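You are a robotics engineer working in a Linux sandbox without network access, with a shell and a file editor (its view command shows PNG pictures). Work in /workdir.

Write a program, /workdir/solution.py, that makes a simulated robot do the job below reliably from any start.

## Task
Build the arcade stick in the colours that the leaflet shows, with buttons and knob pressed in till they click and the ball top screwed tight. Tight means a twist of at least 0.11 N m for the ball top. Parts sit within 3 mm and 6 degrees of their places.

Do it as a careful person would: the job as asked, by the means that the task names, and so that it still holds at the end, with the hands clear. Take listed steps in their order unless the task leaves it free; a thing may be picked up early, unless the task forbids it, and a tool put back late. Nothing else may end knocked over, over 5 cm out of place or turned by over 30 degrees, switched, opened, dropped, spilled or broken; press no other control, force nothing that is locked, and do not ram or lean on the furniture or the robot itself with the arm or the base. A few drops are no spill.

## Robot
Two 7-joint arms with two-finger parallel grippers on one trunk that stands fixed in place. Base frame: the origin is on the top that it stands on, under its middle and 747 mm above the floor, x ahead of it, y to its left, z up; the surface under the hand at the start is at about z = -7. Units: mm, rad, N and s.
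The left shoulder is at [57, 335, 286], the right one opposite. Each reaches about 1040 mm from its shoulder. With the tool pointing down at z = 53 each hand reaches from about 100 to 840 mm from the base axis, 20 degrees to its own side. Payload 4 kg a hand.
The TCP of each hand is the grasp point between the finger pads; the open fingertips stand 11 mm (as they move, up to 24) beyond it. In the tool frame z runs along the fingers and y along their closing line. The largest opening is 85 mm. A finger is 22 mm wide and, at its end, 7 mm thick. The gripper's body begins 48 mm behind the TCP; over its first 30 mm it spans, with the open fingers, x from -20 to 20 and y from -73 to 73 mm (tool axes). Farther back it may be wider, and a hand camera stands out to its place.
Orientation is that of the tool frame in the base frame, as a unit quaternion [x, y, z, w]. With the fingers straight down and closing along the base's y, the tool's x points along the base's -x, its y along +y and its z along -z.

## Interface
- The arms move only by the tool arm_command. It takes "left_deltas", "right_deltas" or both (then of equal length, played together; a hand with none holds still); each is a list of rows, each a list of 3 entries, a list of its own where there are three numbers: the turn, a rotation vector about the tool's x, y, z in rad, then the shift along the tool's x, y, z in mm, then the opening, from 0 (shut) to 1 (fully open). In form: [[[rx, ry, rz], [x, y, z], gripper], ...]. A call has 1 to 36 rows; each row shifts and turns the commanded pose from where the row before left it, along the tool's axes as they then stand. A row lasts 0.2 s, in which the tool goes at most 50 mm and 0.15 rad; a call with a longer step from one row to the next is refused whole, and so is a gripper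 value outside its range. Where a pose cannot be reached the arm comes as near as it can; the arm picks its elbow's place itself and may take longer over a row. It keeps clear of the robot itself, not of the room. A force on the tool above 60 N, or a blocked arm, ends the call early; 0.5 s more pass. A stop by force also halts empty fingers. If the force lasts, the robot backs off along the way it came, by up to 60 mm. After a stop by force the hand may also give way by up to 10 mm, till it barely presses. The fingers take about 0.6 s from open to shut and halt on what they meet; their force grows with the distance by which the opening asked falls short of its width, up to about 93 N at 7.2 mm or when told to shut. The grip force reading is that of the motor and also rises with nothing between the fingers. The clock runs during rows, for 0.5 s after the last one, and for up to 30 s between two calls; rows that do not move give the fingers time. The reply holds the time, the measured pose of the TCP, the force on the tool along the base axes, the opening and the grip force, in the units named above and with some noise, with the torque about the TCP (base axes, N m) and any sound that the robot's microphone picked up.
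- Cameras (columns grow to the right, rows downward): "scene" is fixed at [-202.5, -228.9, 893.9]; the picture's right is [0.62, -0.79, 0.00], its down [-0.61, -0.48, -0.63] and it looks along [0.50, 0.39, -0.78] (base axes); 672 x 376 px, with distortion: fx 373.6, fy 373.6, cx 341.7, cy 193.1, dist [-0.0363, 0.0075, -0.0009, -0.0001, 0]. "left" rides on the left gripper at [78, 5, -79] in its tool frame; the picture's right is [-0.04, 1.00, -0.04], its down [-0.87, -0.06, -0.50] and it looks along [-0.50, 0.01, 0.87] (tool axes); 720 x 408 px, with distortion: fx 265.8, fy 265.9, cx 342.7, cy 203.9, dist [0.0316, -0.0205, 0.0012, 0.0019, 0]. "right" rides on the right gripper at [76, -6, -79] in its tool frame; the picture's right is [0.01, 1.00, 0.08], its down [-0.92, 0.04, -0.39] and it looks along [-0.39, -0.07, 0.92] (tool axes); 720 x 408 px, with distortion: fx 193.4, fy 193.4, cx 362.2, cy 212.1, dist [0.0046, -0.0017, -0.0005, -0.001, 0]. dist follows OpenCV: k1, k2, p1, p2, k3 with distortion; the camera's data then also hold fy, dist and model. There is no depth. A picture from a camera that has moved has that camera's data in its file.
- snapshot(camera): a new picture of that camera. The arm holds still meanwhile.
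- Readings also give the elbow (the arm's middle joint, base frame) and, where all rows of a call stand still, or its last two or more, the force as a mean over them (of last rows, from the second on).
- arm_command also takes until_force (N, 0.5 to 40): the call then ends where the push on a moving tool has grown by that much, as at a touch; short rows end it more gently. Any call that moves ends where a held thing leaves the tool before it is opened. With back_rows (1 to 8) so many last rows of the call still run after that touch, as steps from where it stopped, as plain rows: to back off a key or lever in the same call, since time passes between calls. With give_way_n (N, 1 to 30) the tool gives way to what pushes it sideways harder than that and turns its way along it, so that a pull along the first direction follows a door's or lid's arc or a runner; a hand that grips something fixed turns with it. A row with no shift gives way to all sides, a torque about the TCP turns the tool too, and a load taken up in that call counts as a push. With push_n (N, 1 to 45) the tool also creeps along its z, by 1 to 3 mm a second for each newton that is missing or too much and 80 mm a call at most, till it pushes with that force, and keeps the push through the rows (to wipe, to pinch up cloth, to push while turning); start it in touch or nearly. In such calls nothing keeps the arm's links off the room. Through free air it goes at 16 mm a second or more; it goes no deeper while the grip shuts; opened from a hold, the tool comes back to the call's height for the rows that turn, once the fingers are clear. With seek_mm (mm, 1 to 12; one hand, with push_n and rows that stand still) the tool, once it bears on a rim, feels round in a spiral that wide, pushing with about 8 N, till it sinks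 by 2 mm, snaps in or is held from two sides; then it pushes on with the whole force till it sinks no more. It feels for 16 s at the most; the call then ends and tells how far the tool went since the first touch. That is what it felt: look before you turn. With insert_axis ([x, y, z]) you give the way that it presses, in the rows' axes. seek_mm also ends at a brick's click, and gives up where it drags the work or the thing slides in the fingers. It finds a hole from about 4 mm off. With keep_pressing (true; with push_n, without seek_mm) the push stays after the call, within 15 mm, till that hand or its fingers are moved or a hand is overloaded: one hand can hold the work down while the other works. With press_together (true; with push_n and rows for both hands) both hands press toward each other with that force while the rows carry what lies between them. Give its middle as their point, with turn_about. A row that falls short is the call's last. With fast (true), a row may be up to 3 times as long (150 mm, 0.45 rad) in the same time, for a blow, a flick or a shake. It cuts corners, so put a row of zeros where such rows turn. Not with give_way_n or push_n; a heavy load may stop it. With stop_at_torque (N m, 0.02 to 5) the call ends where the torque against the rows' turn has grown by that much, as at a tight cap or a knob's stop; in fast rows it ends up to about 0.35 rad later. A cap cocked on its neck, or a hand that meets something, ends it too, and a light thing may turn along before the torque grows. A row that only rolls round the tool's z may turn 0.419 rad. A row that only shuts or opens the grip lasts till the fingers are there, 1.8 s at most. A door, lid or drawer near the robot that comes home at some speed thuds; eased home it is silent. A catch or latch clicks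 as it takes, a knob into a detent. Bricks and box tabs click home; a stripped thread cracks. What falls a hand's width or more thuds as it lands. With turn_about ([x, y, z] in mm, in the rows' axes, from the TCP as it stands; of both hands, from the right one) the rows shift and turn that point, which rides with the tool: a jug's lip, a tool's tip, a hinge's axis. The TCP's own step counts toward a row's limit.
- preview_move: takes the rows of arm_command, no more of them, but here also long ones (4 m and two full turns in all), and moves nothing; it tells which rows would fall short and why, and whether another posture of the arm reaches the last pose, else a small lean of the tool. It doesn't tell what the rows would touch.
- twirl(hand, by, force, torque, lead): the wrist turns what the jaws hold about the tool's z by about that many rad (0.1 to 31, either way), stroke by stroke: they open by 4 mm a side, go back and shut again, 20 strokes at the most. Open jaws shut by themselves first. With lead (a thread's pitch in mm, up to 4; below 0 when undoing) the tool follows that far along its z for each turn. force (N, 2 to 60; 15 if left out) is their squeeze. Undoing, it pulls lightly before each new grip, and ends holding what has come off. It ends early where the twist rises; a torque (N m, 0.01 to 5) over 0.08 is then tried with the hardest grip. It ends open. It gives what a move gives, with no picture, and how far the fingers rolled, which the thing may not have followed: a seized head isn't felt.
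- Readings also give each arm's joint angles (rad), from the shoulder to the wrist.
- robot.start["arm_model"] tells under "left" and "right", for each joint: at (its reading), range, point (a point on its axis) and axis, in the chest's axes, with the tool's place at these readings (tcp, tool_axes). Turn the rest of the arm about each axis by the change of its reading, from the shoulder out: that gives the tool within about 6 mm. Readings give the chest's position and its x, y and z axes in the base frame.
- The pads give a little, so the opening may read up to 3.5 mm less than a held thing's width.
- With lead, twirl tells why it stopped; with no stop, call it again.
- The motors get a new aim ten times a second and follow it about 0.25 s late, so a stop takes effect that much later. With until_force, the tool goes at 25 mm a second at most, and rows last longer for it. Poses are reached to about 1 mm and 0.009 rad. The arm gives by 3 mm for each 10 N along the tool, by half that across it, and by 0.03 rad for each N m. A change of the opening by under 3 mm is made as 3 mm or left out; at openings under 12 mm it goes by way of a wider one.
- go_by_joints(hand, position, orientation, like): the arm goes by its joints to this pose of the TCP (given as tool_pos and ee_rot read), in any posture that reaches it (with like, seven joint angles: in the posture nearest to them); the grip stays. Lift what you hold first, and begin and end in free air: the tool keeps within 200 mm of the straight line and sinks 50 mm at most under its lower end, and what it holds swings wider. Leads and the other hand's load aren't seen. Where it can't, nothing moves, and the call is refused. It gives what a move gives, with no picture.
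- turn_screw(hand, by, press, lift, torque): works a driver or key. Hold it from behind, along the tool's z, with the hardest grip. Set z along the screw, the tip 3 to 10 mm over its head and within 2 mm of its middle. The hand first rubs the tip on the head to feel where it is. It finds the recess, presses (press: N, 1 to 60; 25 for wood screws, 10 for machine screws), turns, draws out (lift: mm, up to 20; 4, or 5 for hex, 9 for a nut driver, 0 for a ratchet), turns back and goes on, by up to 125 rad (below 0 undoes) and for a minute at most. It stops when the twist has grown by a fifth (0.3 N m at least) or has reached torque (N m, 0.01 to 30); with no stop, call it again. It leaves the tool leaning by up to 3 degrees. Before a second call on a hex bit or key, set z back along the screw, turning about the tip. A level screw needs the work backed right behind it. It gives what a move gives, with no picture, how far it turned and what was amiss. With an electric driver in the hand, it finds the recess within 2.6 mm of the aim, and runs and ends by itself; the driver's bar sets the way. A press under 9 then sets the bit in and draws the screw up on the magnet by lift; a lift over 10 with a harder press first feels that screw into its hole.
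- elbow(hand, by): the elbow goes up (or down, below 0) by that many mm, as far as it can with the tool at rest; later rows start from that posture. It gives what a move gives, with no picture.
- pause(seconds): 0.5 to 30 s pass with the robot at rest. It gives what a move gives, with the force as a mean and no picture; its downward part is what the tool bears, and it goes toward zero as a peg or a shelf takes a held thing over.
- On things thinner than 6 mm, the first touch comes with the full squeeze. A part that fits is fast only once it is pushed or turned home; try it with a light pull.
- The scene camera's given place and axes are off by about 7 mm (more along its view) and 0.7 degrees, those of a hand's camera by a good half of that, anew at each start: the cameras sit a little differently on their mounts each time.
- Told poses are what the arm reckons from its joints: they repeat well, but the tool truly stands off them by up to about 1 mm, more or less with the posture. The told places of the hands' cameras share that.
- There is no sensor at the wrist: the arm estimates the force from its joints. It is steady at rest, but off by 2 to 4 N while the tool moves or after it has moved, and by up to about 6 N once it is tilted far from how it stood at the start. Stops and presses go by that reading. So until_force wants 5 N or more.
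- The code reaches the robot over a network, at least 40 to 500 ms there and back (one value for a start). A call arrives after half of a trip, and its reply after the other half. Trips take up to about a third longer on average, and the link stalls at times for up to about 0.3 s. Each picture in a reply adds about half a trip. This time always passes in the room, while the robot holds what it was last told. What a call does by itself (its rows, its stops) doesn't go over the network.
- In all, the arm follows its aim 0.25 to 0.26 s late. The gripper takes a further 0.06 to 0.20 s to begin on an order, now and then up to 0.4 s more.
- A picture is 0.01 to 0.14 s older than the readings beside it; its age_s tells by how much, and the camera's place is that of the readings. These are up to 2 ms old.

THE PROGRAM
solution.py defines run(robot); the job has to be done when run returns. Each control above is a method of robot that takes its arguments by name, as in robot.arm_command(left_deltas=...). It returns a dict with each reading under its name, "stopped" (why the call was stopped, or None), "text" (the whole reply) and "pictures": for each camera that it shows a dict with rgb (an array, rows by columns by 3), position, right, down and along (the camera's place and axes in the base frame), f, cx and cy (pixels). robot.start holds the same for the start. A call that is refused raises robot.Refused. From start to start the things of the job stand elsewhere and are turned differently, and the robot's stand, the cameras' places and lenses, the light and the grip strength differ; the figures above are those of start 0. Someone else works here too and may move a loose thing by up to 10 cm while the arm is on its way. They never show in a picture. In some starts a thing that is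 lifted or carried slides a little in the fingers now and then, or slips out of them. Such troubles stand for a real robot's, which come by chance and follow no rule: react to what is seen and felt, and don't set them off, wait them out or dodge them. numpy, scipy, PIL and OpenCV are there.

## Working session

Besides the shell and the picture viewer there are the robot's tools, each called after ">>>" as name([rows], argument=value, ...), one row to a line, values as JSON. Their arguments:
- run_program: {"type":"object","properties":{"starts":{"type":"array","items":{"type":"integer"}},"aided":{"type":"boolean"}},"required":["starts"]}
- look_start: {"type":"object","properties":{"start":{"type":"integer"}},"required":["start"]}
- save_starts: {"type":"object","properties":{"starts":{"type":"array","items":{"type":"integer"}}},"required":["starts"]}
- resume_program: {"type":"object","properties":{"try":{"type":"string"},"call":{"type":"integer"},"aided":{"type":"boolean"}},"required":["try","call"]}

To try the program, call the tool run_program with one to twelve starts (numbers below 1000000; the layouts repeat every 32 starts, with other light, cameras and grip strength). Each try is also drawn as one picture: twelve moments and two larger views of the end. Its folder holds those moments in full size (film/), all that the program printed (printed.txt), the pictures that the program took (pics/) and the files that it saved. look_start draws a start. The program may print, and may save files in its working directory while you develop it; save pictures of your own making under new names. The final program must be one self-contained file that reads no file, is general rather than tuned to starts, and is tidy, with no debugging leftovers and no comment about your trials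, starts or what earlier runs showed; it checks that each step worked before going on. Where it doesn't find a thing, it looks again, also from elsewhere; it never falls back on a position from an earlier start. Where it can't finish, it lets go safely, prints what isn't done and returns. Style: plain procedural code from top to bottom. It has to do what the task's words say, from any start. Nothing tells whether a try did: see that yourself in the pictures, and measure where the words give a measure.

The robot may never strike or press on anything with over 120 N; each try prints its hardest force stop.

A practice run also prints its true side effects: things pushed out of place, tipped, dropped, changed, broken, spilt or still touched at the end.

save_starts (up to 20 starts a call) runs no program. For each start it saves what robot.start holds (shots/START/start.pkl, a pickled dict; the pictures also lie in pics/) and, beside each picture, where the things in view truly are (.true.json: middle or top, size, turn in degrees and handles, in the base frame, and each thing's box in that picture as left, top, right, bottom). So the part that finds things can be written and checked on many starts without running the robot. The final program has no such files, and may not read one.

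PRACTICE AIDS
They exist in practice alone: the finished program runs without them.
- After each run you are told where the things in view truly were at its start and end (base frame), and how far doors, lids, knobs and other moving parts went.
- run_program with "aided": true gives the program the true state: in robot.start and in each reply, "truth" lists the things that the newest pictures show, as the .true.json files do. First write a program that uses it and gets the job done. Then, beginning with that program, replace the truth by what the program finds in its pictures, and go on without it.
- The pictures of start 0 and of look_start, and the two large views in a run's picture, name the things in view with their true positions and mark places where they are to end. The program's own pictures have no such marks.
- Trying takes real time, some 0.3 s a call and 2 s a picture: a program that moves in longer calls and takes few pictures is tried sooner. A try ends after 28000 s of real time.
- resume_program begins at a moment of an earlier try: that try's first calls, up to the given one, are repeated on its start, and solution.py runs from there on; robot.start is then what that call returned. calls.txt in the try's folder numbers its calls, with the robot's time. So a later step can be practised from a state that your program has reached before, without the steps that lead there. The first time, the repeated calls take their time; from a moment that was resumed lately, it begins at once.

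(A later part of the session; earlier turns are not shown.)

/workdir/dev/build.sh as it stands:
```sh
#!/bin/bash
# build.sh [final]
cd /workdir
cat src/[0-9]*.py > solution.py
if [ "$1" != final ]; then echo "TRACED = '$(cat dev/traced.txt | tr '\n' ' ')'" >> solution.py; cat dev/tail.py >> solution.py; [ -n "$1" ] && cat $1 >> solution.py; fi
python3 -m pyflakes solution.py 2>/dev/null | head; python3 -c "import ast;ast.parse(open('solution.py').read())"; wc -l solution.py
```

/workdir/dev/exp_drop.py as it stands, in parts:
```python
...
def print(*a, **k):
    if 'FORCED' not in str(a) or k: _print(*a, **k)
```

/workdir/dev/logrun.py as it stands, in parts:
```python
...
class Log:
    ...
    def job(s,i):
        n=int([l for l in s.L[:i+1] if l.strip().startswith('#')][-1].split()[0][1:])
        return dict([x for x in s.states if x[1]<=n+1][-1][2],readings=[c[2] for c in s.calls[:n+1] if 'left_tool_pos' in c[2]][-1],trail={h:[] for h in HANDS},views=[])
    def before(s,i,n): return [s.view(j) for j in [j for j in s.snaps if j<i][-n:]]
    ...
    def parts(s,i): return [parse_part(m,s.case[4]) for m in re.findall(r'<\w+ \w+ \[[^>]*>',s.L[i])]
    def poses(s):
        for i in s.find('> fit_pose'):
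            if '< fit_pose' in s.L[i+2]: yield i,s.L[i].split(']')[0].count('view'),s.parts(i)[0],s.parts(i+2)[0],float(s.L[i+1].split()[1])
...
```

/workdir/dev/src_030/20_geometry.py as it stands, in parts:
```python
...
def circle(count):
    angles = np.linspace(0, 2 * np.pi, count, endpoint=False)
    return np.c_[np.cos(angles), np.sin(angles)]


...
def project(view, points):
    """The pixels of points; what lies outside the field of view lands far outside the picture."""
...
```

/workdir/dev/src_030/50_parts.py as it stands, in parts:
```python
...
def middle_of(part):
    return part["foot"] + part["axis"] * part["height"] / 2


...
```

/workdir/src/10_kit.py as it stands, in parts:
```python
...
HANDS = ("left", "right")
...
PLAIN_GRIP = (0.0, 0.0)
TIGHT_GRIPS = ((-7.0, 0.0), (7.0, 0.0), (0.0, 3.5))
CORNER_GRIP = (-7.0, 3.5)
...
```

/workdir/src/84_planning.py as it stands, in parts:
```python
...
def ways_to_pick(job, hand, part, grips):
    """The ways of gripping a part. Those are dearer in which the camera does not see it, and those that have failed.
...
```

```bash
cd /workdir; (echo "DROP_AT = (1, 4, 'knob', 7, 'sleeve')"; cat dev/exp_drop.py; cat <<'E'
_holds_on = holds_on; _ROUGH = set(); _pick = pick
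def holds_on(job, part):
    H = _holds_on(job, part)
    if H[-1][4] == 30 and len(job['built']) not in _ROUGH:
        a = np.arctan2(part['axis'][1], part['axis'][0]); s, w, l, h, c = H[-1]
        return [(s, w, l, h[abs(np.sin(2 * (h - a))) > 0.8], 0)]
    return H
def pick(job, way):
    if abs(way['part']['axis'][2]) < .97 and len(job['built']) not in _ROUGH:
        _ROUGH.add(len(job['built']))
        try: _pick(job, way)
        except Setback as e:
            print('ROUGH fail', way['part']['shape'], e); raise
        print('ROUGH ok', way['part']['shape'], job['readings'][way['hand'] + '_width'])
    else: _pick(job, way)
E
) > dev/exp_rough.py; dev/build.sh dev/exp_rough.py
```

```text
1958 solution.py
```

>>> run_program(starts=[377,354,355,362,364,369])

```text
start 377: the program ran to its end; ended at 2992 s after 869 calls; force stops 0; side effects: wj small2 on the floor; wj basket was pushed out of place; picture: runs/032_start377/film.png
truly, at the start (base frame, mm): arcade stick case middle [397.0, 302.0, 40.0], turned 178.0 degrees; shaft sleeve middle [290.0, -60.0, 17.0], turned -79.0 degrees; dust washer middle [334.0, -6.0, 16.0], turned 41.0 degrees; large red button middle [407.0, 592.0, 9.0], turned -125.0 degrees; large yellow button middle [617.0, 489.0, 9.0], turned 89.0 degrees; large green button middle [564.0, 612.0, 9.0], turned -142.0 degrees; large blue button middle [522.0, 507.0, 9.0], turned -78.0 degrees; large blue button middle [868.0, 374.0, 9.0], turned -133.0 degrees; large green button middle [749.0, 360.0, 9.0], turned -98.0 degrees; large yellow button middle [704.0, 513.0, 9.0], turned 104.0 degrees; large red button middle [650.0, 238.0, 9.0], turned 23.0 degrees; small orange button middle [308.0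, 75.0, 8.0], turned 12.0 degrees; small black button middle [549.0, 126.0, 8.0], turned -56.0 degrees; small black button middle [61.0, 165.0, 8.0], turned -156.0 degrees; small black button middle [446.0, 16.0, 8.0], turned 112.0 degrees; small black button middle [192.0, -60.0, 8.0], turned 102.0 degrees
truly, at the end (base frame, mm): arcade stick case middle [322.0, 271.0, 40.0], turned 177.0 degrees; shaft sleeve middle [290.0, -60.0, 17.0], turned -79.0 degrees; dust washer middle [334.0, -6.0, 16.0], turned 41.0 degrees; large red button middle [407.0, 592.0, 9.0], turned -125.0 degrees; large yellow button middle [617.0, 489.0, 9.0], turned 89.0 degrees; large green button middle [564.0, 612.0, 9.0], turned -142.0 degrees; large blue button middle [868.0, 374.0, 9.0], turned -133.0 degrees; large green button middle [749.0, 360.0, 9.0], turned -98.0 degrees; large yellow button middle [704.0, 513.0, 9.0], turned 104.0 degrees; large red button middle [650.0, 238.0, 9.0], turned 23.0 degrees; small orange button middle [379.0, 202.0, 40.0], turned 165.0 degrees; small black button middle [311.0, 205.0, 40.0], turned 138.0 degrees; small black button middle [277.0, 206.0, 40.0], turned 156.0 degrees; small black button middle [345.0, 203.0, 40.0], turned -6.0 degrees; small orange button middle [360.0, -205.0, 8.0], turned -135.0 degrees; volume knob middle [729.0, 586.0, 4.0], turned 72.0 degrees
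ROUGH ok small 25.6
black small button for hole 2: the left arm stopped on its way: stopped (left hand): the held thing left the tool; the commanded pose is now the measured one
black small button for hole 5: the right arm stopped on its way: stopped (right hand): the held thing left the tool; the commanded pose is now the measured one
black small button for hole 5: no arm can get there
black small button for hole 5: no arm can get there
ROUGH fail small the fingers did not close on the part
black small button for hole 5: the fingers did not close on the part
black small button for hole 5: the fingers did not close on the part
CRASH      ~~~~~~~~~~~~~~~~~~~~~^^^^^^^^^^^^^
  File "solution.py", line 1881, in call
    if _time.time() - _T0 > globals().get('LIMIT', 3000): raise TimeoutError('dev time limit')
                                                          ^^^^^^^^^^^^^^^^^^^^^^^^^^^^^^^^^^^^
TimeoutError: dev time limit

start 354: the program ran to its end; ended at 1830 s after 627 calls; force stops 0; side effects: none; picture: runs/032_start354/film.png
truly, at the start (base frame, mm): arcade stick case middle [218.0, -21.0, 44.0], turned -175.0 degrees; shaft sleeve middle [201.0, -237.0, 14.0], turned -64.0 degrees; dust washer middle [357.0, -349.0, 20.0], turned 101.0 degrees; large red button middle [201.0, -325.0, 13.0], turned 37.0 degrees; large yellow button middle [432.0, 265.0, 13.0], turned -93.0 degrees; large green button middle [430.0, 59.0, 13.0], turned -6.0 degrees; large blue button middle [420.0, -23.0, 13.0], turned -30.0 degrees; large blue button middle [362.0, -184.0, 13.0], turned -44.0 degrees; large green button middle [447.0, -130.0, 13.0], turned -11.0 degrees; large yellow button middle [228.0, 286.0, 13.0], turned 36.0 degrees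; large red button middle [194.0, 127.0, 13.0], turned -63.0 degrees; small orange button middle [202.0, -377.0, 12.0], turned 146.0 degrees; small black button middle [283.0, -368.0, 12.0], turned 1.0 degrees; small black button middle [340.0, 150.0, 12.0], turned -30.0 degrees; small black button middle [534.0, 200.0, 12.0], turned -77.0 degrees; small black button middle [316.0, 307.0, 12.0], turned -85.0 degrees
truly, at the end (base frame, mm): arcade stick case middle [220.0, -26.0, 44.0], turned -175.0 degrees; shaft sleeve middle [308.0, -1.0, 62.0], turned 161.0 degrees; dust washer middle [308.0, 0.0, 49.0], turned 18.0 degrees; large red button middle [224.0, -28.0, 42.0], turned -88.0 degrees; large yellow button middle [189.0, -44.0, 42.0], turned 33.0 degrees; large green button middle [153.0, -48.0, 42.0], turned 79.0 degrees; large blue button middle [116.0, -45.0, 42.0], turned -6.0 degrees; large blue button middle [220.0, 10.0, 42.0], turned -104.0 degrees; large green button middle [186.0, -6.0, 42.0], turned -15.0 degrees; large yellow button middle [150.0, -10.0, 42.0], turned 5.0 degrees; large red button middle [113.0, -7.0, 42.0], turned -102.0 degrees; small orange button middle [115.0, -102.0, 44.0], turned -16.0 degrees; small black button middle [218.0, -93.0, 44.0], turned -108.0 degrees; small black button middle [252.0, -90.0, 44.0], turned -142.0 degrees; small black button middle [149.0, -99.0, 44.0], turned 80.0 degrees; small black button middle [183.0, -96.0, 44.0], turned -137.0 degrees
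ROUGH ok small 28.9
orange small button for hole 6: the left arm stopped on its way: stopped (left hand): the held thing left the tool; the commanded pose is now the measured one
The stick is built.

start 355: the program ran to its end; ended at 3198 s after 1056 calls; force stops 0; side effects: wj washer is still touched; picture: runs/032_start355/film.png
truly, at the start (base frame, mm): arcade stick case middle [349.0, -34.0, 38.0], turned -100.0 degrees; shaft sleeve middle [299.0, -342.0, 8.0], turned 67.0 degrees; dust washer middle [384.0, -286.0, 14.0], turned -105.0 degrees; large yellow button middle [482.0, 424.0, 7.0], turned -58.0 degrees; large blue button middle [207.0, 62.0, 7.0], turned -126.0 degrees; large green button middle [278.0, 196.0, 7.0], turned 102.0 degrees; large red button middle [428.0, 220.0, 7.0], turned 111.0 degrees; large red button middle [466.0, 300.0, 7.0], turned 137.0 degrees; large green button middle [361.0, -412.0, 7.0], turned 91.0 degrees; large blue button middle [177.0, 313.0, 7.0], turned 99.0 degrees; large yellow button middle [304.0, -202.0, 7.0], turned -143.0 degrees; small orange button middle [77.0, 161.0, 6.0], turned -44.0 degrees; small black button middle [178.0, -83.0, 6.0], turned -82.0 degrees; small black button middle [496.0, 144.0, 6.0], turned 63.0 degrees; small black button middle [180.0, -201.0, 6.0], turned 110.0 degrees; small orange button middle [279.0, 252.0, 6.0], turned -35.0 degrees
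truly, at the end (base frame, mm): arcade stick case middle [349.0, -34.0, 38.0], turned -100.0 degrees; shaft sleeve middle [347.0, 58.0, 57.0], turned 32.0 degrees; dust washer middle [348.0, 57.0, 69.0], turned 176.0 degrees; large yellow button middle [303.0, -132.0, 37.0], turned 2.0 degrees; large blue button middle [359.0, -68.0, 37.0], turned 146.0 degrees; large green button middle [353.0, -104.0, 37.0], turned 110.0 degrees; large red button middle [341.0, -139.0, 37.0], turned 135.0 degrees; large red button middle [314.0, -24.0, 37.0], turned 72.0 degrees; large green button middle [321.0, -62.0, 37.0], turned 130.0 degrees; large blue button middle [315.0, -98.0, 37.0], turned 81.0 degrees; large yellow button middle [351.0, -30.0, 37.0], turned 88.0 degrees; small orange button middle [396.0, -154.0, 38.0], turned 85.0 degrees; small black button middle [419.0, -19.0, 38.0], turned 156.0 degrees; small black button middle [408.0, -87.0, 38.0], turned 130.0 degrees; small black button middle [402.0, -120.0, 38.0], turned -116.0 degrees; small black button middle [413.0, -53.0, 38.0], turned 75.0 degrees
black small button for hole 2: no arm can get there
black small button for hole 2: no arm can get there
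black small button for hole 2: no arm can get there
black small button for hole 2: no arm can get there
black small button for hole 2: the fingers did not close on the part
black small button for hole 4: the part did not go into its seat
ROUGH ok small 29.7
ROUGH fail small the fingers met something beside the part
black small button for hole 5: the fingers met something beside the part
ROUGH ok large 35.7
black sleeve: no arm can get there
ROUGH fail sleeve the fingers met something beside the part
black sleeve: the fingers met something beside the part
CRASH ^^^^^^^^^^^^^^^^^^^^^^^^^^^^^^^^^^^^^^^
  File "solution.py", line 1881, in call
    if _time.time() - _T0 > globals().get('LIMIT', 3000): raise TimeoutError('dev time limit')
                                                          ^^^^^^^^^^^^^^^^^^^^^^^^^^^^^^^^^^^^
TimeoutError: dev time limit

start 362: the program ran to its end; ended at 3213 s after 1069 calls; force stops 0; side effects: none; picture: runs/032_start362/film.png
truly, at the start (base frame, mm): arcade stick case middle [278.0, -94.0, 37.0], turned 19.0 degrees; shaft sleeve middle [255.0, -259.0, 6.0], turned -124.0 degrees; dust washer middle [412.0, -312.0, 13.0], turned 97.0 degrees; large yellow button middle [204.0, 109.0, 6.0], turned -17.0 degrees; large blue button middle [296.0, 380.0, 6.0], turned 10.0 degrees; large green button middle [341.0, 275.0, 6.0], turned -142.0 degrees; large red button middle [333.0, 86.0, 6.0], turned -168.0 degrees; large red button middle [424.0, 288.0, 6.0], turned -138.0 degrees; large green button middle [360.0, 150.0, 6.0], turned -138.0 degrees; large blue button middle [118.0, 198.0, 6.0], turned -9.0 degrees; large yellow button middle [255.0, 274.0, 6.0], turned 126.0 degrees; small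 orange button middle [77.0, -180.0, 4.0], turned 131.0 degrees; small black button middle [496.0, -249.0, 4.0], turned -21.0 degrees; small black button middle [216.0, -328.0, 4.0], turned -142.0 degrees; small black button middle [488.0, -127.0, 4.0], turned -135.0 degrees; small black button middle [491.0, -195.0, 4.0], turned -4.0 degrees
truly, at the end (base frame, mm): arcade stick case middle [278.0, -94.0, 37.0], turned 19.0 degrees; shaft sleeve middle [349.0, -187.0, -1.0], turned -73.0 degrees; dust washer middle [412.0, -312.0, 13.0], turned 96.0 degrees; large yellow button middle [274.0, -94.0, 36.0], turned 1.0 degrees; large blue button middle [351.0, -94.0, 36.0], turned 67.0 degrees; large green button middle [316.0, -106.0, 36.0], turned 169.0 degrees; large red button middle [375.0, -51.0, 36.0], turned -100.0 degrees; large red button middle [286.0, -130.0, 36.0], turned -95.0 degrees; large green button middle [339.0, -57.0, 36.0], turned -7.0 degrees; large blue button middle [304.0, -69.0, 36.0], turned 12.0 degrees; large yellow button middle [388.0, -88.0, 36.0], turned 164.0 degrees; small orange button middle [198.0, -50.0, 37.0], turned 67.0 degrees; small black button middle [330.0, -6.0, 37.0], turned -143.0 degrees; small black button middle [231.0, -39.0, 37.0], turned 152.0 degrees; small black button middle [264.0, -28.0, 37.0], turned 62.0 degrees; small black button middle [297.0, -17.0, 37.0], turned -175.0 degrees
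ROUGH ok small 26.2
ROUGH fail knob the fingers did not close on the part
grey knob: the fingers did not close on the part
black sleeve: no arm can get there
black sleeve: no arm can get there
black sleeve: no arm can get there
black sleeve: no arm can get there
black sleeve: no arm can get there
CRASH n.from_matrix(axes).as_quat().tolist())
  File "solution.py", line 1881, in call
    if _time.time() - _T0 > globals().get('LIMIT', 3000): raise TimeoutError('dev time limit')
                                                          ^^^^^^^^^^^^^^^^^^^^^^^^^^^^^^^^^^^^
TimeoutError: dev time limit

start 364: the program ran to its end; ended at 2027 s after 820 calls; force stops 0; side effects: none; picture: runs/032_start364/film.png
truly, at the start (base frame, mm): arcade stick case middle [300.0, 12.0, 37.0], turned -92.0 degrees; shaft sleeve middle [431.0, 172.0, 7.0], turned 153.0 degrees; dust washer middle [361.0, -292.0, 13.0], turned 84.0 degrees; large red button middle [131.0, 9.0, 6.0], turned -55.0 degrees; large yellow button middle [402.0, 224.0, 6.0], turned -180.0 degrees; large green button middle [421.0, 298.0, 6.0], turned 30.0 degrees; large blue button middle [163.0, 156.0, 6.0], turned 178.0 degrees; large blue button middle [398.0, 450.0, 6.0], turned -24.0 degrees; large green button middle [267.0, 273.0, 6.0], turned 124.0 degrees; large yellow button middle [323.0, 430.0, 6.0], turned 123.0 degrees; large red button middle [36.0, 232.0, 6.0], turned -36.0 degrees; small orange button middle [443.0, -61.0, 5.0], turned 111.0 degrees; small black button middle [550.0, -301.0, 5.0], turned 146.0 degrees; small black button middle [243.0, -171.0, 5.0], turned -149.0 degrees; small black button middle [118.0, -173.0, 5.0], turned -72.0 degrees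; small black button middle [162.0, -71.0, 5.0], turned 89.0 degrees
truly, at the end (base frame, mm): arcade stick case middle [300.0, 12.0, 37.0], turned -92.0 degrees; shaft sleeve middle [286.0, 102.0, 55.0], turned 44.0 degrees; dust washer middle [285.0, 102.0, 42.0], turned 71.0 degrees; large red button middle [302.0, 16.0, 35.0], turned -101.0 degrees; large yellow button middle [315.0, -20.0, 35.0], turned 109.0 degrees; large green button middle [277.0, -19.0, 35.0], turned -105.0 degrees; large blue button middle [306.0, -92.0, 35.0], turned 176.0 degrees; large blue button middle [265.0, 18.0, 35.0], turned -49.0 degrees; large green button middle [313.0, -56.0, 35.0], turned 129.0 degrees; large yellow button middle [275.0, -55.0, 35.0], turned 83.0 degrees; large red button middle [268.0, -90.0, 35.0], turned -110.0 degrees; small black button middle [363.0, -66.0, 37.0], turned 79.0 degrees; small black button middle [367.0, 36.0, 37.0], turned 145.0 degrees; small black button middle [365.0, -32.0, 37.0], turned 154.0 degrees; small black button middle [366.0, 2.0, 37.0], turned -29.0 degrees; small orange button middle [369.0, 70.0, 37.0], turned 28.0 degrees
ROUGH ok small 28.8
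ROUGH ok small 29.3
ROUGH ok large 35.6
The stick is built.

start 369: the program ran to its end; ended at 3148 s after 1148 calls; force stops 0; side effects: none; picture: runs/032_start369/film.png
truly, at the start (base frame, mm): arcade stick case middle [280.0, 255.0, 37.0], turned -83.0 degrees; shaft sleeve middle [353.0, -110.0, 8.0], turned -113.0 degrees; dust washer middle [285.0, -11.0, 14.0], turned 95.0 degrees; large red button middle [407.0, 590.0, 8.0], turned 17.0 degrees; large yellow button middle [76.0, 36.0, 8.0], turned 105.0 degrees; large green button middle [510.0, -132.0, 8.0], turned 165.0 degrees; large blue button middle [96.0, 694.0, 8.0], turned -57.0 degrees; large blue button middle [353.0, 95.0, 8.0], turned -116.0 degrees; large green button middle [48.0, 489.0, 8.0], turned 66.0 degrees; large yellow button middle [380.0, 486.0, 8.0], turned -59.0 degrees; large red button middle [254.0, 511.0, 8.0], turned -97.0 degrees; small orange button middle [157.0, 115.0, 6.0], turned -29.0 degrees; small black button middle [211.0, 598.0, 6.0], turned -122.0 degrees; small black button middle [291.0, 430.0, 6.0], turned -7.0 degrees; small black button middle [250.0, 421.0, 6.0], turned -98.0 degrees; small black button middle [133.0, 219.0, 6.0], turned 22.0 degrees
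truly, at the end (base frame, mm): arcade stick case middle [278.0, 249.0, 37.0], turned -86.0 degrees; shaft sleeve middle [256.0, 334.0, 54.0], turned -23.0 degrees; dust washer middle [256.0, 334.0, 42.0], turned -19.0 degrees; large red button middle [258.0, 149.0, 36.0], turned 60.0 degrees; large yellow button middle [262.0, 183.0, 36.0], turned 6.0 degrees; large green button middle [298.0, 186.0, 36.0], turned -171.0 degrees; large blue button middle [244.0, 251.0, 36.0], turned 140.0 degrees; large blue button middle [295.0, 151.0, 36.0], turned -110.0 degrees; large green button middle [259.0, 217.0, 36.0], turned -125.0 degrees; large yellow button middle [295.0, 220.0, 36.0], turned 99.0 degrees; large red button middle [280.0, 253.0, 36.0], turned -165.0 degrees; small orange button middle [349.0, 149.0, 37.0], turned 11.0 degrees; small black button middle [340.0, 279.0, 37.0], turned -13.0 degrees; small black button middle [346.0, 182.0, 37.0], turned -153.0 degrees; small black button middle [344.0, 214.0, 37.0], turned -90.0 degrees; small black button middle [342.0, 246.0, 37.0], turned -20.0 degrees
ROUGH ok small 28.1
ROUGH ok small 28.1
orange small button for hole 6: the right arm stopped on its way: stopped (right hand): the held thing left the tool; the commanded pose is now the measured one
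ROUGH ok small 28.1
ROUGH ok large 34.0
blue large button for hole 11: the part did not come up
blue large button for hole 11: the left arm stopped on its way: stopped (left hand): the held thing left the tool; the commanded pose is now the measured one
blue large button for hole 11: no arm can get there
blue large button for hole 11: no arm can get there
blue large button for hole 11: no arm can get there
blue large button for hole 11: no arm can get there
blue large button for hole 11: the part did not click
ROUGH ok large 33.7
ROUGH ok sleeve 12.6
The stick is built.
```

```bash
cd /workdir; for s in 377 355 362 369; do echo == $s; grep -n -E "< search|!! (bring|put_in|finish|back_off|search)|< examine" runs/032_start$s/log.txt | cut -c1-130 | awk '{$1=$1};1' > /tmp/l$s.txt; grep -B5 -A1 "no arm" /tmp/l$s.txt | head -42; done
```

```text
== 377
300: < examine <black small [602.32 372.93 -5.24] 0.96>
301: < search <black small [602.32 372.93 -5.24] 0.96>
431: !! bring Setback('the right arm stopped on its way: stopped (right hand): the held thing left the tool; the commanded pose
466: < examine <black small [251.67 300.69 31.13] 0.62 tilt 32 az -50>
467: < search <black small [251.67 300.69 31.13] 0.62 tilt 32 az -50>
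469: !! bring Setback('no arm can get there')
512: < examine <black small [10.21 30.12 3.45] 0.18 tilt 83 az 80>
--
800: < examine <black small [329.78 283.9 57.37] 0.14 tilt 135 az -100>
823: < examine <black small [261.64 262.41 34.92] 0.39 tilt 56 az -140>
902: < examine <black small [ 19.18 -118.87 7.32] 0.15 tilt 83 az -70>
928: < examine <black small [167.35 252.11 -1.88] 0.14 tilt 83 az -100>
978: < search <black small [261.64 262.41 34.92] 0.32 tilt 56 az -140>
980: !! bring Setback('no arm can get there')
1042: < examine <black small [328.61 276.51 68.54] 0.15 tilt 119 az 100>
== 355
142: !! bring Setback('FORCED DROP')
180: < examine <black small [266.87 17.87 58.65] 0.02 tilt 83 az 80>
199: < examine <black small [ 439.75 -100.66 4.61] 0.63 tilt 83 az -10>
200: < search <black small [ 439.75 -100.66 4.61] 0.63 tilt 83 az -10>
202: !! bring Setback('no arm can get there')
240: < examine <black small [266.43 11.44 57.92] 0.02 tilt 83 az 80>
262: < examine <black small [439.6 -98.67 4.74] 0.52 tilt 83 az -20>
263: < search <black small [439.6 -98.67 4.74] 0.52 tilt 83 az -20>
265: !! bring Setback('no arm can get there')
303: < examine <black small [266.09 11.73 58.25] 0.02 tilt 83 az 80>
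326: < examine <black small [439.96 -98.92 4.27] 0.56 tilt 83 az -20>
327: < search <black small [439.96 -98.92 4.27] 0.56 tilt 83 az -20>
329: !! bring Setback('no arm can get there')
372: < examine <black small [439.99 -98.75 4.21] 0.55 tilt 83 az -20>
373: < search <black small [439.99 -98.75 4.21] 0.55 tilt 83 az -20>
375: !! bring Setback('no arm can get there')
413: < examine <black small [266.45 11.11 58.52] 0.02 tilt 83 az 80>
--
1373: !! bring Setback('FORCED DROP')
1411: < examine <blue large [335.39 37.74 56.27] 0.92 tilt 84 az -70>
1412: < search <blue large [335.39 37.74 56.27] 0.92 tilt 84 az -70>
1468: < examine <blue large [ 234.08 -298.08 -5.17] 0.98>
1469: < search <blue large [ 234.08 -298.08 -5.17] 0.98>
1692: !! bring Setback('no arm can get there')
1719: < examine <black sleeve [ 303.04 -444.27 -0.95] 0.79 tilt 90 az 20>
== 362
745: !! bring Setback('FORCED DROP')
781: < examine <blue large [304.37 -54.21 42.24] 0.92>
782: < search <blue large [304.37 -54.21 42.24] 0.92>
1013: < examine <black sleeve [ 336.56 -191.35 -0.89] 0.76 tilt 90 az 20>
1014: < search <black sleeve [ 336.56 -191.35 -0.89] 0.76 tilt 90 az 20>
1016: !! bring Setback('no arm can get there')
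1055: < examine <black sleeve [ 336.42 -191.38 -0.76] 0.78 tilt 90 az 20>
1056: < search <black sleeve [ 336.42 -191.38 -0.76] 0.78 tilt 90 az 20>
1058: !! bring Setback('no arm can get there')
1099: < examine <black sleeve [ 336.12 -190.57 -2.16] 0.78 tilt 90 az 20>
1100: < search <black sleeve [ 336.12 -190.57 -2.16] 0.78 tilt 90 az 20>
1102: !! bring Setback('no arm can get there')
1140: < examine <black sleeve [ 336.61 -191.36 -0.69] 0.77 tilt 90 az 20>
1141: < search <black sleeve [ 336.61 -191.36 -0.69] 0.77 tilt 90 az 20>
1143: !! bring Setback('no arm can get there')
1184: < examine <black sleeve [ 522.72 -234.82 -4.36] 0.17 tilt 90 az 90>
--
1588: < examine <black sleeve [ 18.83 -45.57 -9.36] 0.22 tilt 90 az 40>
1659: < examine <black sleeve [ 48.29 -0.84 -22.38] 0.23 tilt 56 az 100>
1677: < examine <black sleeve [-56.71 11.69 -2.71] 0.25 tilt 105 az 59>
1749: < examine <black sleeve [ 335.25 -191.44 -0.96] 0.79 tilt 90 az 20>
1750: < search <black sleeve [ 335.25 -191.44 -0.96] 0.79 tilt 90 az 20>
1752: !! bring Setback('no arm can get there')
1798: < examine <black sleeve [ 43.5 -20.31 -13.58] 0.24 tilt 56 az -100>
== 369
1079: < search <blue large [ 95.53 691.85 -5.55] 0.98>
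1090: !! put_in Setback('the left arm stopped on its way: stopped (left hand): the held thing left the tool; the commanded po
1091: !! bring Setback('the left arm stopped on its way: stopped (left hand): the held thing left the tool; the commanded pose
1130: < examine <blue large [311.71 399.86 7.6 ] 0.88 tilt 84 az 90>
1131: < search <blue large [311.71 399.86 7.6 ] 0.88 tilt 84 az 90>
1133: !! bring Setback('no arm can get there')
1173: < examine <blue large [311.86 399.71 7.8 ] 0.85 tilt 84 az 90>
1174: < search <blue large [311.86 399.71 7.8 ] 0.85 tilt 84 az 90>
1176: !! bring Setback('no arm can get there')
1215: < examine <blue large [311.82 399.92 7.93] 0.87 tilt 84 az 90>
1216: < search <blue large [311.82 399.92 7.93] 0.87 tilt 84 az 90>
1218: !! bring Setback('no arm can get there')
1258: < examine <blue large [311.84 399.81 7.8 ] 0.87 tilt 84 az 90>
1259: < search <blue large [311.84 399.81 7.8 ] 0.87 tilt 84 az 90>
1261: !! bring Setback('no arm can get there')
1502: < examine <blue large [235.75 249.55 36.55] 0.89 tilt 56 az 10>
```

```bash
cd /workdir; cat dev/logrun.py | head -70; sed -n 431,470p runs/032_start377/log.txt | cut -c1-170
```

```text
import re
def nums(s): return np.array([float(x) for x in re.findall(r'-?\d+\.?\d*(?:e-?\d+)?',s)])
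def parse_part(s,scale,floor=-np.inf):
    m=re.match(r'<(\w+) (\w+) \[([^\]]*)\] (-?[\d.]+)(?: tilt (-?\d+) az (-?\d+))?>',s)
    p=new_part(m[1],m[2],scale,nums(m[3]),floor);p['match']=float(m[4])
    if m[5]: t,a=np.radians([float(m[5]),float(m[6])]);p['axis']=np.array([np.sin(t)*np.cos(a),np.sin(t)*np.sin(a),np.cos(t)])
    return p
class Log:
    def __init__(s,d):
        s.d=d;s.L=open(f'runs/{d}/log.txt').read().split('\n');st=int(d.split('start')[1])
        P=sorted((p for p in os.listdir(f'runs/{d}/pics') if p.endswith('.png') and not p.startswith('000_')),key=lambda p:int(p.split('_')[0]))
        s.snaps={};s.trims={};k=0;w={'l':85,'r':85};s.pos={}
        for i,l in enumerate(s.L):
            t=l.split()
            if len(t)>2 and t[0][0]=='#':
                if t[1]=='snap':
                    if k<len(P): assert t[2] in P[k]; s.snaps[i]=(P[k],t[2],w[t[2][0]])
                    k+=1
                elif 'w' in t: w[t[2]]=float(t[t.index('w')+1])
            if '> calibrate_camera' in l: h=t[-1]
            if '< calibrate ' in l: x=nums(l);s.case=x[:5];s.trims[h]=x[5:11]
        
        if os.path.exists(f'runs/{d}/rec.pkl') and not d.startswith('016'): s.calls,s.states=pickle.load(open(f'runs/{d}/rec.pkl','rb'));S=s.calls[0][2]
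        else: S=pickle.load(open(f'shots/{st}/start.pkl','rb'))
        s.S=S;s.mount={}
        for h in HANDS:
            v=make_view(S['pictures'][h],S,h);t,R=v['tool'];s.mount[h]=((v['eye']-t)@R,v['axes']@R)
        s.table=s.case[2]-50*s.case[4]
    def view(s,i):
        f,h,w=s.snaps[i];p=json.load(open(f'runs/{s.d}/pics/{f[:-4]}.json'));p['rgb']=cv2.imread(f'runs/{s.d}/pics/{f}')[:,:,::-1]
        A=np.array([p['right'],p['down'],p['along']]);R=Rotation.from_matrix(A.T@s.mount[h][1]);t=np.array(p['position'])-R.as_matrix()@s.mount[h][0]
        v=make_view(p,{h+'_tool_pos':t,h+'_ee_rot':R.as_quat(),h+'_width':w},h);v['n']=i
        return trimmed(v,s.trims[h])
    def job(s,i):
        n=int([l for l in s.L[:i+1] if l.strip().startswith('#')][-1].split()[0][1:])
        return dict([x for x in s.states if x[1]<=n+1][-1][2],readings=[c[2] for c in s.calls[:n+1] if 'left_tool_pos' in c[2]][-1],trail={h:[] for h in HANDS},views=[])
    def before(s,i,n): return [s.view(j) for j in [j for j in s.snaps if j<i][-n:]]
    def find(s,pat): return [i for i,l in enumerate(s.L) if pat in l]
    def parts(s,i): return [parse_part(m,s.case[4]) for m in re.findall(r'<\w+ \w+ \[[^>]*>',s.L[i])]
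    def poses(s):
        for i in s.find('> fit_pose'):
            if '< fit_pose' in s.L[i+2]: yield i,s.L[i].split(']')[0].count('view'),s.parts(i)[0],s.parts(i+2)[0],float(s.L[i+1].split()[1])
    def step(s,i): return re.search(r'place=(\w+)',s.L[[j for j in s.find('> do_step') if j<i][-1]])[1]
def pose_row(g,i,n,fit,text,size=130):
    V=g.before(i,n);ims=[crop(v,middle_of(fit),32,size,silhouette(fit,v['eye'])) for v in V]+[np.zeros((size,size,3),np.uint8)]*(4-n)
    return label(np.hstack(ims),text)
    !! bring Setback('the right arm stopped on its way: stopped (right hand): the held thing left the tool; the commanded pose is now the measured one')
  > back_off 
    #278 arm_c r  [88.0, 151.5, 190.5] F [-0.4, 0.5, -0.6] w 31.2 T 0.01 t 804.3 thud 
    #279 arm_c r  [88.0, 151.5, 190.5] F [-0.4, 0.6, -0.5] w 31.2 T 0.02 t 805.4  
    #280 arm_c r  [88.0, 151.5, 190.5] F [-0.5, 0.5, -0.5] w 85.3 T 0.03 t 807.1  
  > search {place=4 colour=black shape=small}
    #281 go_by r  [55.3, 92.4, 186.1] F [0.3, 0.9, -0.3] w 85.3 T 0.04 t 815.1  
    #282 snap right
    #283 go_by r  [71.1, 86.2, 186.2] F [-0.5, 0.3, -1.5] w 85.3 T -0.1 t 818.4  
    #284 snap right
    #285 go_by r  [202.4, 121.5, 159.3] F [-0.6, -0.8, -0.7] w 85.3 T -0.18 t 827.8  
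    #286 snap right
    > follow_case view
    < follow_case True
    > follow_case view
    < follow_case True
    > follow_case view
    < follow_case True
    > take_stock [view, view, view]
    > suspects [view, view, view] {place=4 colour=black shape=small} list12[<orange small [ 362.05 -205.44  -5.37] 0.86>, <grey knob [731.17 586.77 -5.37] 0.88>, <red lar
    < suspects list5[<black small [250.76 285.13 39.48] 0.38>, <black small [216.76 291.63 39.48] 0.35>, <black small [300.76 -73.62 -7.37] 0.29>]
    > close_views <black small [250.76 285.13 39.48] 0.38>
      #287 go_by r  [273.3, 285.1, 101.1] F [-1.2, -0.3, -1.0] w 85.3 T -0.05 t 848.4  
      #288 snap right
      #289 go_by r  [246.8, 292.1, 105.7] F [0.1, 0.5, -1.2] w 85.3 T 0.01 t 855.3  
      #290 snap right
      #291 go_by r  [239.9, 265.9, 102.1] F [0.1, 0.2, 0.8] w 85.3 T -0.14 t 861.1  
      #292 snap right
      #293 go_by r  [243.0, 257.4, 98.3] F [-0.3, 0.4, 0.2] w 85.3 T -0.08 t 867.8  
      #294 snap right
    < close_views [view, view, view, view]
    > examine [view, view, view, view] {place=4 colour=black shape=small} <black small [250.76 285.13 39.48] 0.38> list12[<orange small [ 362.05 -205.44  -5.37] 0.86>, <g
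      > fit_pose [view, view, view, view] <black small [250.76 285.13 39.48] 0.38> [0. 0. 0.]
      JUDGED 0.62
      < fit_pose <black small [251.67 300.69 31.13] 0.79 tilt 32 az -50>
    < examine <black small [251.67 300.69 31.13] 0.62 tilt 32 az -50>
  < search <black small [251.67 300.69 31.13] 0.62 tilt 32 az -50>
  > bring {place=4 colour=black shape=small} [<black small [251.67 300.69 31.13] 0.62 tilt 32 az -50>]
    !! bring Setback('no arm can get there')
  > back_off 
```

```bash
cd /workdir; cat > dev/t1.py <<'E'
exec(open('dev/load.py').read()); exec(open('dev/logrun.py').read())
rows=[]
for d,i in (('377',466),('355',199),('362',1013),('369',1130)):
    g=Log('032_start'+d);p=g.parts(i)[0];V=g.before(i,7)
    ims=[]
    for v in (V[1],V[2],V[-1]):
        im=np.ascontiguousarray(v['rgb'].astype(np.uint8));c=project(v,middle_of(p)[None])[0]
        if np.isfinite(c).all() and abs(c).max()<2000: cv2.circle(im,tuple(int(x) for x in c),30,(255,0,255),1)
        ims.append(cv2.resize(im,(540,306),interpolation=cv2.INTER_AREA))
    rows.append(np.hstack(ims))
cv2.imwrite('dev/a.png',np.vstack(rows)[:,:,::-1])
E
python3 dev/t1.py; sed -n 415,431p runs/032_start377/log.txt | cut -c1-170
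```

```text
    > follow_case view
    < follow_case True
    #267 arm_c r  [278.6, 206.3, 90.1] F [-0.7, 0.3, 0.2] w 0.0 T -0.08 t 776.9  
    #268 arm_c r {until_force=30} [278.7, 206.1, 76.0] F [-0.7, -0.7, 1.0] w 0.0 T 0.06 t 781.3 snap stopped in row 18 (right hand): TOUCH
    #269 arm_c r  [278.2, 205.4, 95.2] F [-0.5, 1.1, -1.3] w 0.0 T -0.02 t 782.4  
    #270 arm_c r  [277.7, 205.3, 134.6] F [-1.2, 0.1, -0.3] w 85.3 T -0.01 t 783.7  
> do_step {place=4 colour=black shape=small}
  > bring {place=4 colour=black shape=small} [<black small [ 60.65 164.61 -5.37] 0.89>]
    #271 go_by r  [60.6, 164.8, 132.0] F [0.1, 0.1, 0.0] w 85.3 T -0.08 t 790.1  
    > pick {hand=right cost=0.46 pitch=0.00 heading=3.88 part=<black small [ 60.65 164.61 -5.37] 0.89> width=26.38 least=26.38 shallow=0.00 sighted=True}
      #272 snap right
      #273 arm_c r  [61.6, 164.2, 61.7] F [0.4, 0.1, -0.3] w 37.9 T -0.13 t 792.6  
      #274 arm_c r {until_force=8} [61.6, 164.4, 31.6] F [0.9, -0.4, -0.2] w 37.9 T -0.08 t 794.8  
      #275 arm_c r  [61.1, 164.7, 31.6] F [0.9, -0.6, -0.3] w 26.5 T 0.04 t 796.3  
      #276 arm_c r  [61.3, 165.1, 133.0] F [-0.1, 0.2, -1.6] w 26.5 T -0.17 t 798.2  
    #277 go_by r  [88.2, 151.5, 190.6] F [-0.4, 0.6, -0.4] w 19.2 T 0.02 t 802.6 thud stopped (right hand): the held thing left the tool
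    !! bring Setback('the right arm stopped on its way: stopped (right hand): the held thing left the tool; the commanded pose is now the measured one')
```

View /workdir/dev/a.png

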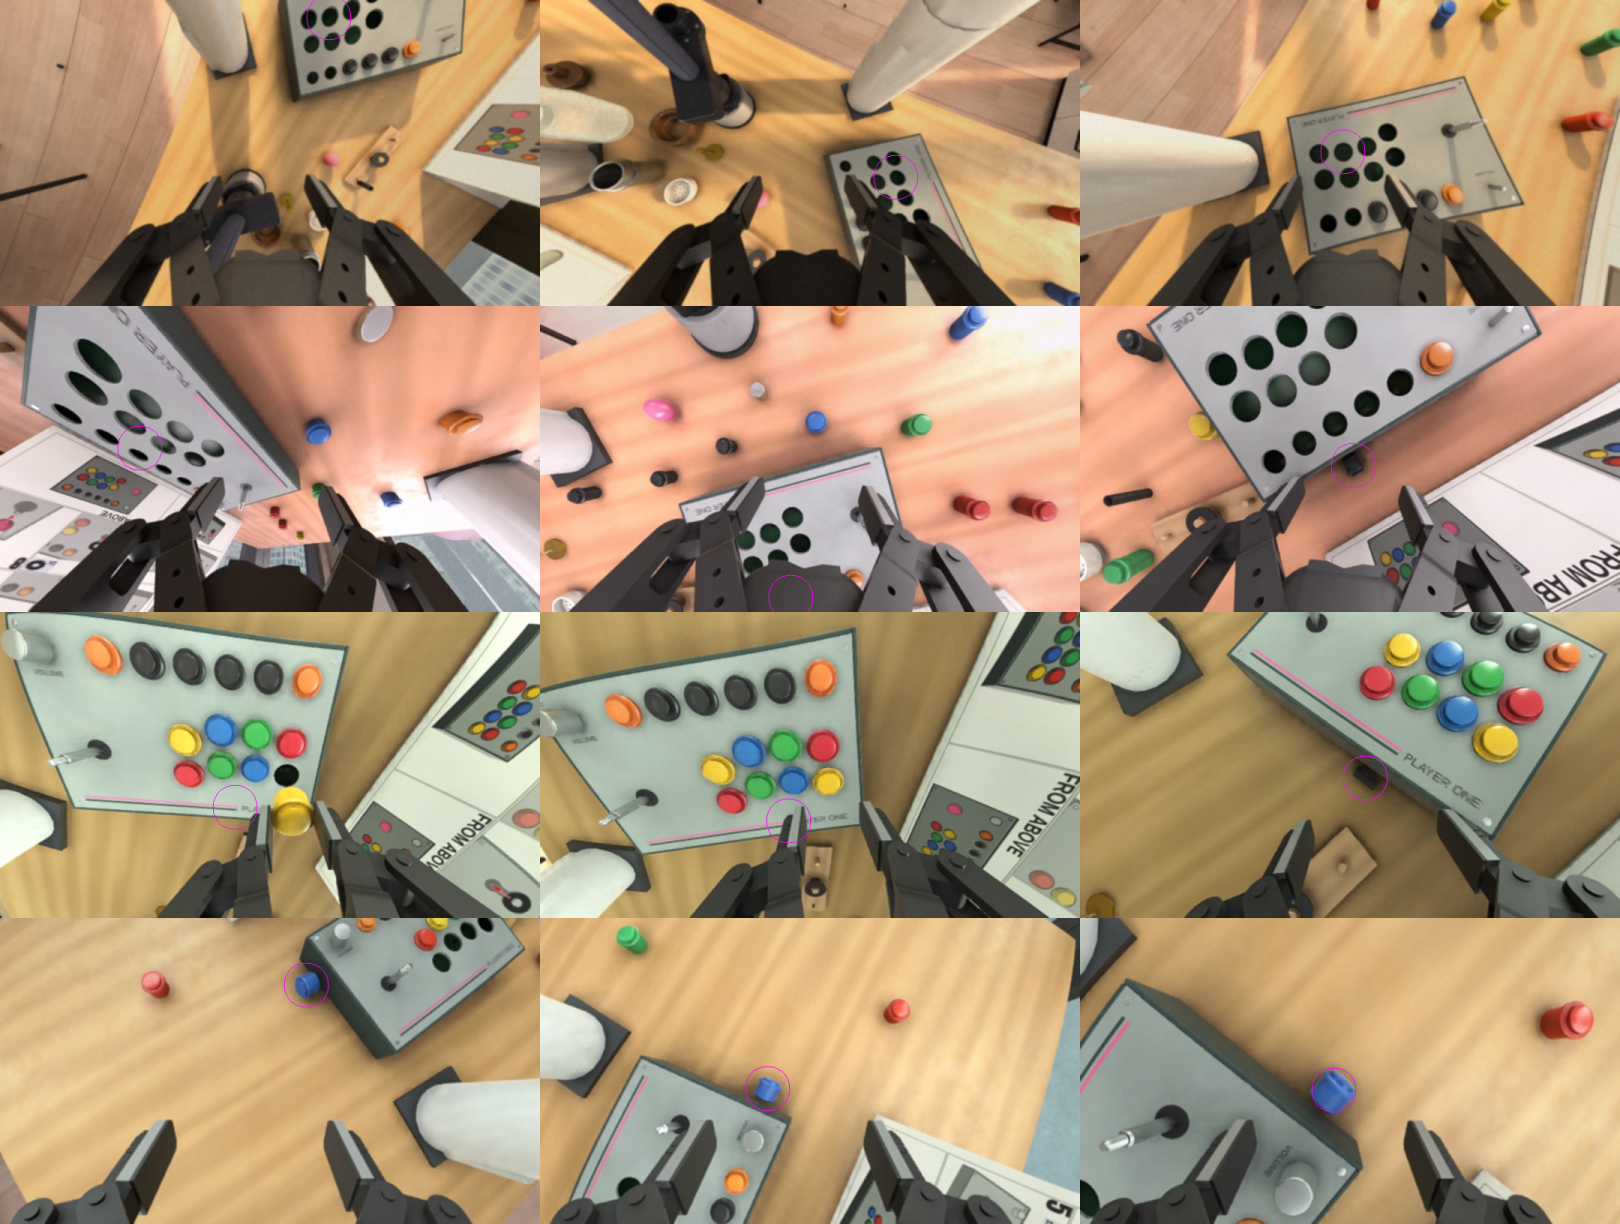

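```bash
cd /workdir; dev/build.sh; cat > dev/t1.py <<'E'
exec(open('dev/load.py').read()); exec(open('dev/logrun.py').read())
for d,i in (('355',199),('362',1013),('369',1130)):
    g=Log('032_start'+d);p=g.parts(i)[0];job=g.job(i);p['floor']=job['table'];job['last seen']=None
    for h in HANDS:
        W=ways_to_pick(job,h,p,(PLAIN_GRIP,*TIGHT_GRIPS,CORNER_GRIP));W.sort(key=lambda w:w['cost'])
        print(d,h,len(W),[(float(round(w['cost'],1)),round(np.degrees(w['pitch'])),round(np.degrees(w['heading'])),round(w['width'])) for w in W[:4]])
E
python3 dev/t1.py; grep -n -E "< search|!! (bring|put_in|finish|back_off|search)|< examine" runs/032_start377/log.txt | cut -c1-130 | awk '{$1=$1};1' | tail -42;  sed -n 1686,1693p runs/032_start355/log.txt | cut -c1-170
```

```text
1923 solution.py
355 left 51 [(1.0, 16, 170, 26), (1.6, 24, 170, 26), (2.0, 16, 170, 26), (2.0, 16, 170, 26)]
355 right 58 [(0.3, 16, 170, 26), (0.5, 8, 170, 26), (0.6, 24, 170, 26), (1.2, 8, 170, 26)]
362 left 11 [(3.4, -8, 290, 29), (7.1, 8, 110, 29), (22.0, -16, 290, 29), (22.1, -8, 290, 29)]
362 right 17 [(2.9, 56, 110, 29), (3.2, -8, 290, 29), (3.5, 48, 110, 29), (5.1, 8, 110, 29)]
369 left 228 [(0.2, -24, 90, 31), (0.5, -16, 90, 31), (0.5, 24, 270, 31), (0.6, 32, 270, 31)]
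369 right 10 [(3.7, 16, 90, 31), (4.0, 16, 90, 31), (7.2, -16, 270, 31), (7.8, -16, 270, 31)]
160: !! bring Setback('FORCED DROP')
196: < examine <black small [349.69 204.65 39.13] 0.72 tilt 32 az -150>
197: < search <black small [349.69 204.65 39.13] 0.72 tilt 32 az -150>
212: !! back_off Setback('the left arm stopped on its way: stopped (left hand): the held thing left the tool; the commanded pos
249: < examine <black small [728.2 299.09 5.45] 0.82 tilt 83 az 0>
250: < search <black small [728.2 299.09 5.45] 0.82 tilt 83 az 0>
300: < examine <black small [602.32 372.93 -5.24] 0.96>
301: < search <black small [602.32 372.93 -5.24] 0.96>
431: !! bring Setback('the right arm stopped on its way: stopped (right hand): the held thing left the tool; the commanded pose
466: < examine <black small [251.67 300.69 31.13] 0.62 tilt 32 az -50>
467: < search <black small [251.67 300.69 31.13] 0.62 tilt 32 az -50>
469: !! bring Setback('no arm can get there')
512: < examine <black small [10.21 30.12 3.45] 0.18 tilt 83 az 80>
548: < examine <black small [286.33 -63.65 24.48] 0.16 tilt 180 az -180>
619: < examine <black small [245.03 258.24 42.02] 0.29 tilt 68 az 0>
642: < examine <black small [210.88 267.88 42.32] 0.25 tilt 56 az -10>
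718: < examine <black small [ 27.42 -122.47 1.19] 0.14 tilt 83 az -50>
739: < examine <black small [ 102.87 -184.26 27.51] 0.10 tilt 135 az -110>
800: < examine <black small [329.78 283.9 57.37] 0.14 tilt 135 az -100>
823: < examine <black small [261.64 262.41 34.92] 0.39 tilt 56 az -140>
902: < examine <black small [ 19.18 -118.87 7.32] 0.15 tilt 83 az -70>
928: < examine <black small [167.35 252.11 -1.88] 0.14 tilt 83 az -100>
978: < search <black small [261.64 262.41 34.92] 0.32 tilt 56 az -140>
980: !! bring Setback('no arm can get there')
1042: < examine <black small [328.61 276.51 68.54] 0.15 tilt 119 az 100>
1065: < examine <black small [260.76 299.86 33.13] 0.41 tilt 32 az -140>
1134: < examine <black small [211.35 305.06 37.85] 0.50 tilt 56 az -10>
1135: < search <black small [211.35 305.06 37.85] 0.50 tilt 56 az -10>
1144: !! bring Setback('the fingers did not close on the part')
1201: < examine <black small [290.05 -65.8 24.48] 0.17 tilt 180 az -180>
1270: < examine <black small [257.91 253.48 36.47] 0.43 tilt 32 az 119>
1293: < examine <black small [225.37 274.48 61.9 ] 0.22 tilt 150 az -130>
1371: < examine <black small [ 17. -132.33 5.06] 0.14 tilt 56 az 20>
1395: < examine <black small [248.82 297.33 37.44] 0.32 tilt 44 az -10>
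1396: < search <black small [257.91 253.48 36.47] 0.33 tilt 32 az 119>
1412: !! bring Setback('the fingers did not close on the part')
1451: < examine <black small [329.78 -18.79 6.59] 0.41 tilt 56 az 50>
1474: < examine <black small [ 7.25 30.99 1.32] 0.16 tilt 83 az 70>
1510: < examine <black small [288.56 -65.57 23.94] 0.14 tilt 180 az -180>
1572: !! search TimeoutError('dev time limit')
    #918 arm_c l  [302.4, -131.1, 90.0] F [0.3, -0.3, -0.1] w 0.0 T -0.03 t 2740.2  
    #919 arm_c l {until_force=30} [302.1, -131.5, 75.1] F [-0.2, 2.5, 0.8] w 0.0 T -0.14 t 2744.4 snap stopped in row 18 (left hand): TOUCH
    #920 arm_c l  [302.7, -131.9, 93.9] F [0.7, 0.6, -2.1] w 0.0 T -0.06 t 2745.2  
    #921 arm_c l  [302.5, -131.3, 134.2] F [-0.8, -0.7, 0.3] w 85.2 T 0.0 t 2746.2  
> do_step {place=sleeve colour=black shape=sleeve}
  > bring {place=sleeve colour=black shape=sleeve} [<black sleeve [ 669.73 -532.53  -6.1 ] 0.58>]
    !! bring Setback('no arm can get there')
  > back_off 
```

```bash
cd /workdir; awk 'NR>470' runs/032_start377/log.txt | grep -n -E "go_by|arm_c" | python3 -c "
import sys,re
for l in sys.stdin:
    m=re.findall(r'\[([^\]]*)\]',l)
    if len(m)<2: continue
    p=eval(m[0]);f=eval(m[1])
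    if p[2]<130 and p[0]<200 and p[1]<60: print(l[:110].strip())
"; ls runs/032_start377/film | head -20
```

```text
231:      #414 go_by l  [52.0, -123.7, 62.8] F [0.4, -0.9, 0.3] w 33.6 T -0.25 t 1320.1
233:      #416 go_by l  [43.5, -112.6, 107.8] F [-0.1, -0.2, 1.0] w 33.6 T -0.17 t 1326.0
234:      #417 go_by l  [30.1, -123.7, 67.5] F [0.3, -1.9, -1.0] w 33.6 T 0.09 t 1331.5
236:      #419 go_by l  [19.9, -134.1, 65.2] F [-1.2, -1.8, 0.9] w 33.6 T 0.16 t 1337.7
239:      #422 go_by l  [59.1, -123.7, 59.0] F [0.6, 0.3, 0.0] w 33.6 T 0.26 t 1347.9
250:      #424 go_by l  [99.0, -159.0, 98.1] F [0.3, 1.8, 3.1] w 33.6 T -0.02 t 1364.6
251:      #425 go_by l  [130.4, -197.8, 61.9] F [0.2, -0.1, 0.8] w 33.6 T -0.23 t 1369.9
253:      #427 go_by l  [187.9, -154.1, 89.1] F [0.0, -1.9, 0.2] w 33.6 T -0.01 t 1375.5
254:      #428 go_by l  [97.2, -178.6, 63.1] F [2.1, -0.4, 0.1] w 33.6 T -0.04 t 1380.2
256:      #430 go_by l  [144.9, -156.2, 100.8] F [-1.3, -0.8, 1.0] w 33.6 T 0.23 t 1384.2
257:      #431 go_by l  [119.2, -187.8, 65.0] F [0.9, -0.3, 1.0] w 33.6 T 0.02 t 1387.2
259:      #433 go_by l  [123.3, -184.5, 93.3] F [2.8, -1.0, 1.1] w 33.6 T -0.34 t 1389.8
260:      #434 go_by l  [142.4, -189.2, 54.6] F [0.9, 0.6, 0.2] w 33.6 T -0.14 t 1392.1
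271:    #436 arm_c l  [142.5, -189.0, 54.7] F [0.9, 0.6, 0.2] w 45.6 T -0.15 t 1403.0
414:      #512 go_by l  [52.9, -123.8, 59.6] F [2.5, 0.4, 7.2] w 85.5 T 0.0 t 1671.0
417:      #515 go_by l  [31.0, -122.1, 61.3] F [0.8, -2.4, 0.0] w 85.3 T -0.03 t 1682.3
419:      #517 go_by l  [24.5, -127.5, 107.2] F [-0.6, -0.1, 0.5] w 85.3 T 0.01 t 1686.4
420:      #518 go_by l  [20.6, -133.9, 61.5] F [-0.7, -0.4, 5.0] w 85.5 T 0.08 t 1689.7
423:      #521 go_by l  [60.7, -122.7, 55.0] F [3.0, -0.6, 4.8] w 85.3 T -0.22 t 1700.0
882:      #750 go_by l  [44.0, -129.5, 57.3] F [0.3, -0.5, 5.5] w 85.5 T -0.02 t 2553.2
884:      #752 go_by l  [44.4, -129.7, 117.6] F [1.8, 0.5, 1.3] w 85.3 T -0.23 t 2555.5
885:      #753 go_by l  [22.4, -122.5, 119.7] F [2.1, -0.4, 0.0] w 85.3 T 0.0 t 2564.8
886:      #754 go_by l  [22.7, -122.2, 60.3] F [3.0, -1.3, 3.8] w 85.5 T 0.17 t 2566.4
889:      #757 go_by l  [12.3, -132.9, 56.8] F [1.0, -2.5, -1.9] w 85.3 T 0.08 t 2573.8
892:      #760 go_by l  [51.3, -121.7, 50.7] F [3.7, -1.6, 0.3] w 85.3 T -0.16 t 2584.1
903:      #762 go_by l  [54.7, -125.2, 106.5] F [1.9, -0.6, -0.7] w 85.3 T -0.21 t 2595.4
00_0s.png
01_63s.png
02_132s.png
03_223s.png
04_372s.png
05_610s.png
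06_1018s.png
07_1295s.png
08_1606s.png
09_1981s.png
10_2475s.png
11_2992s.png
```

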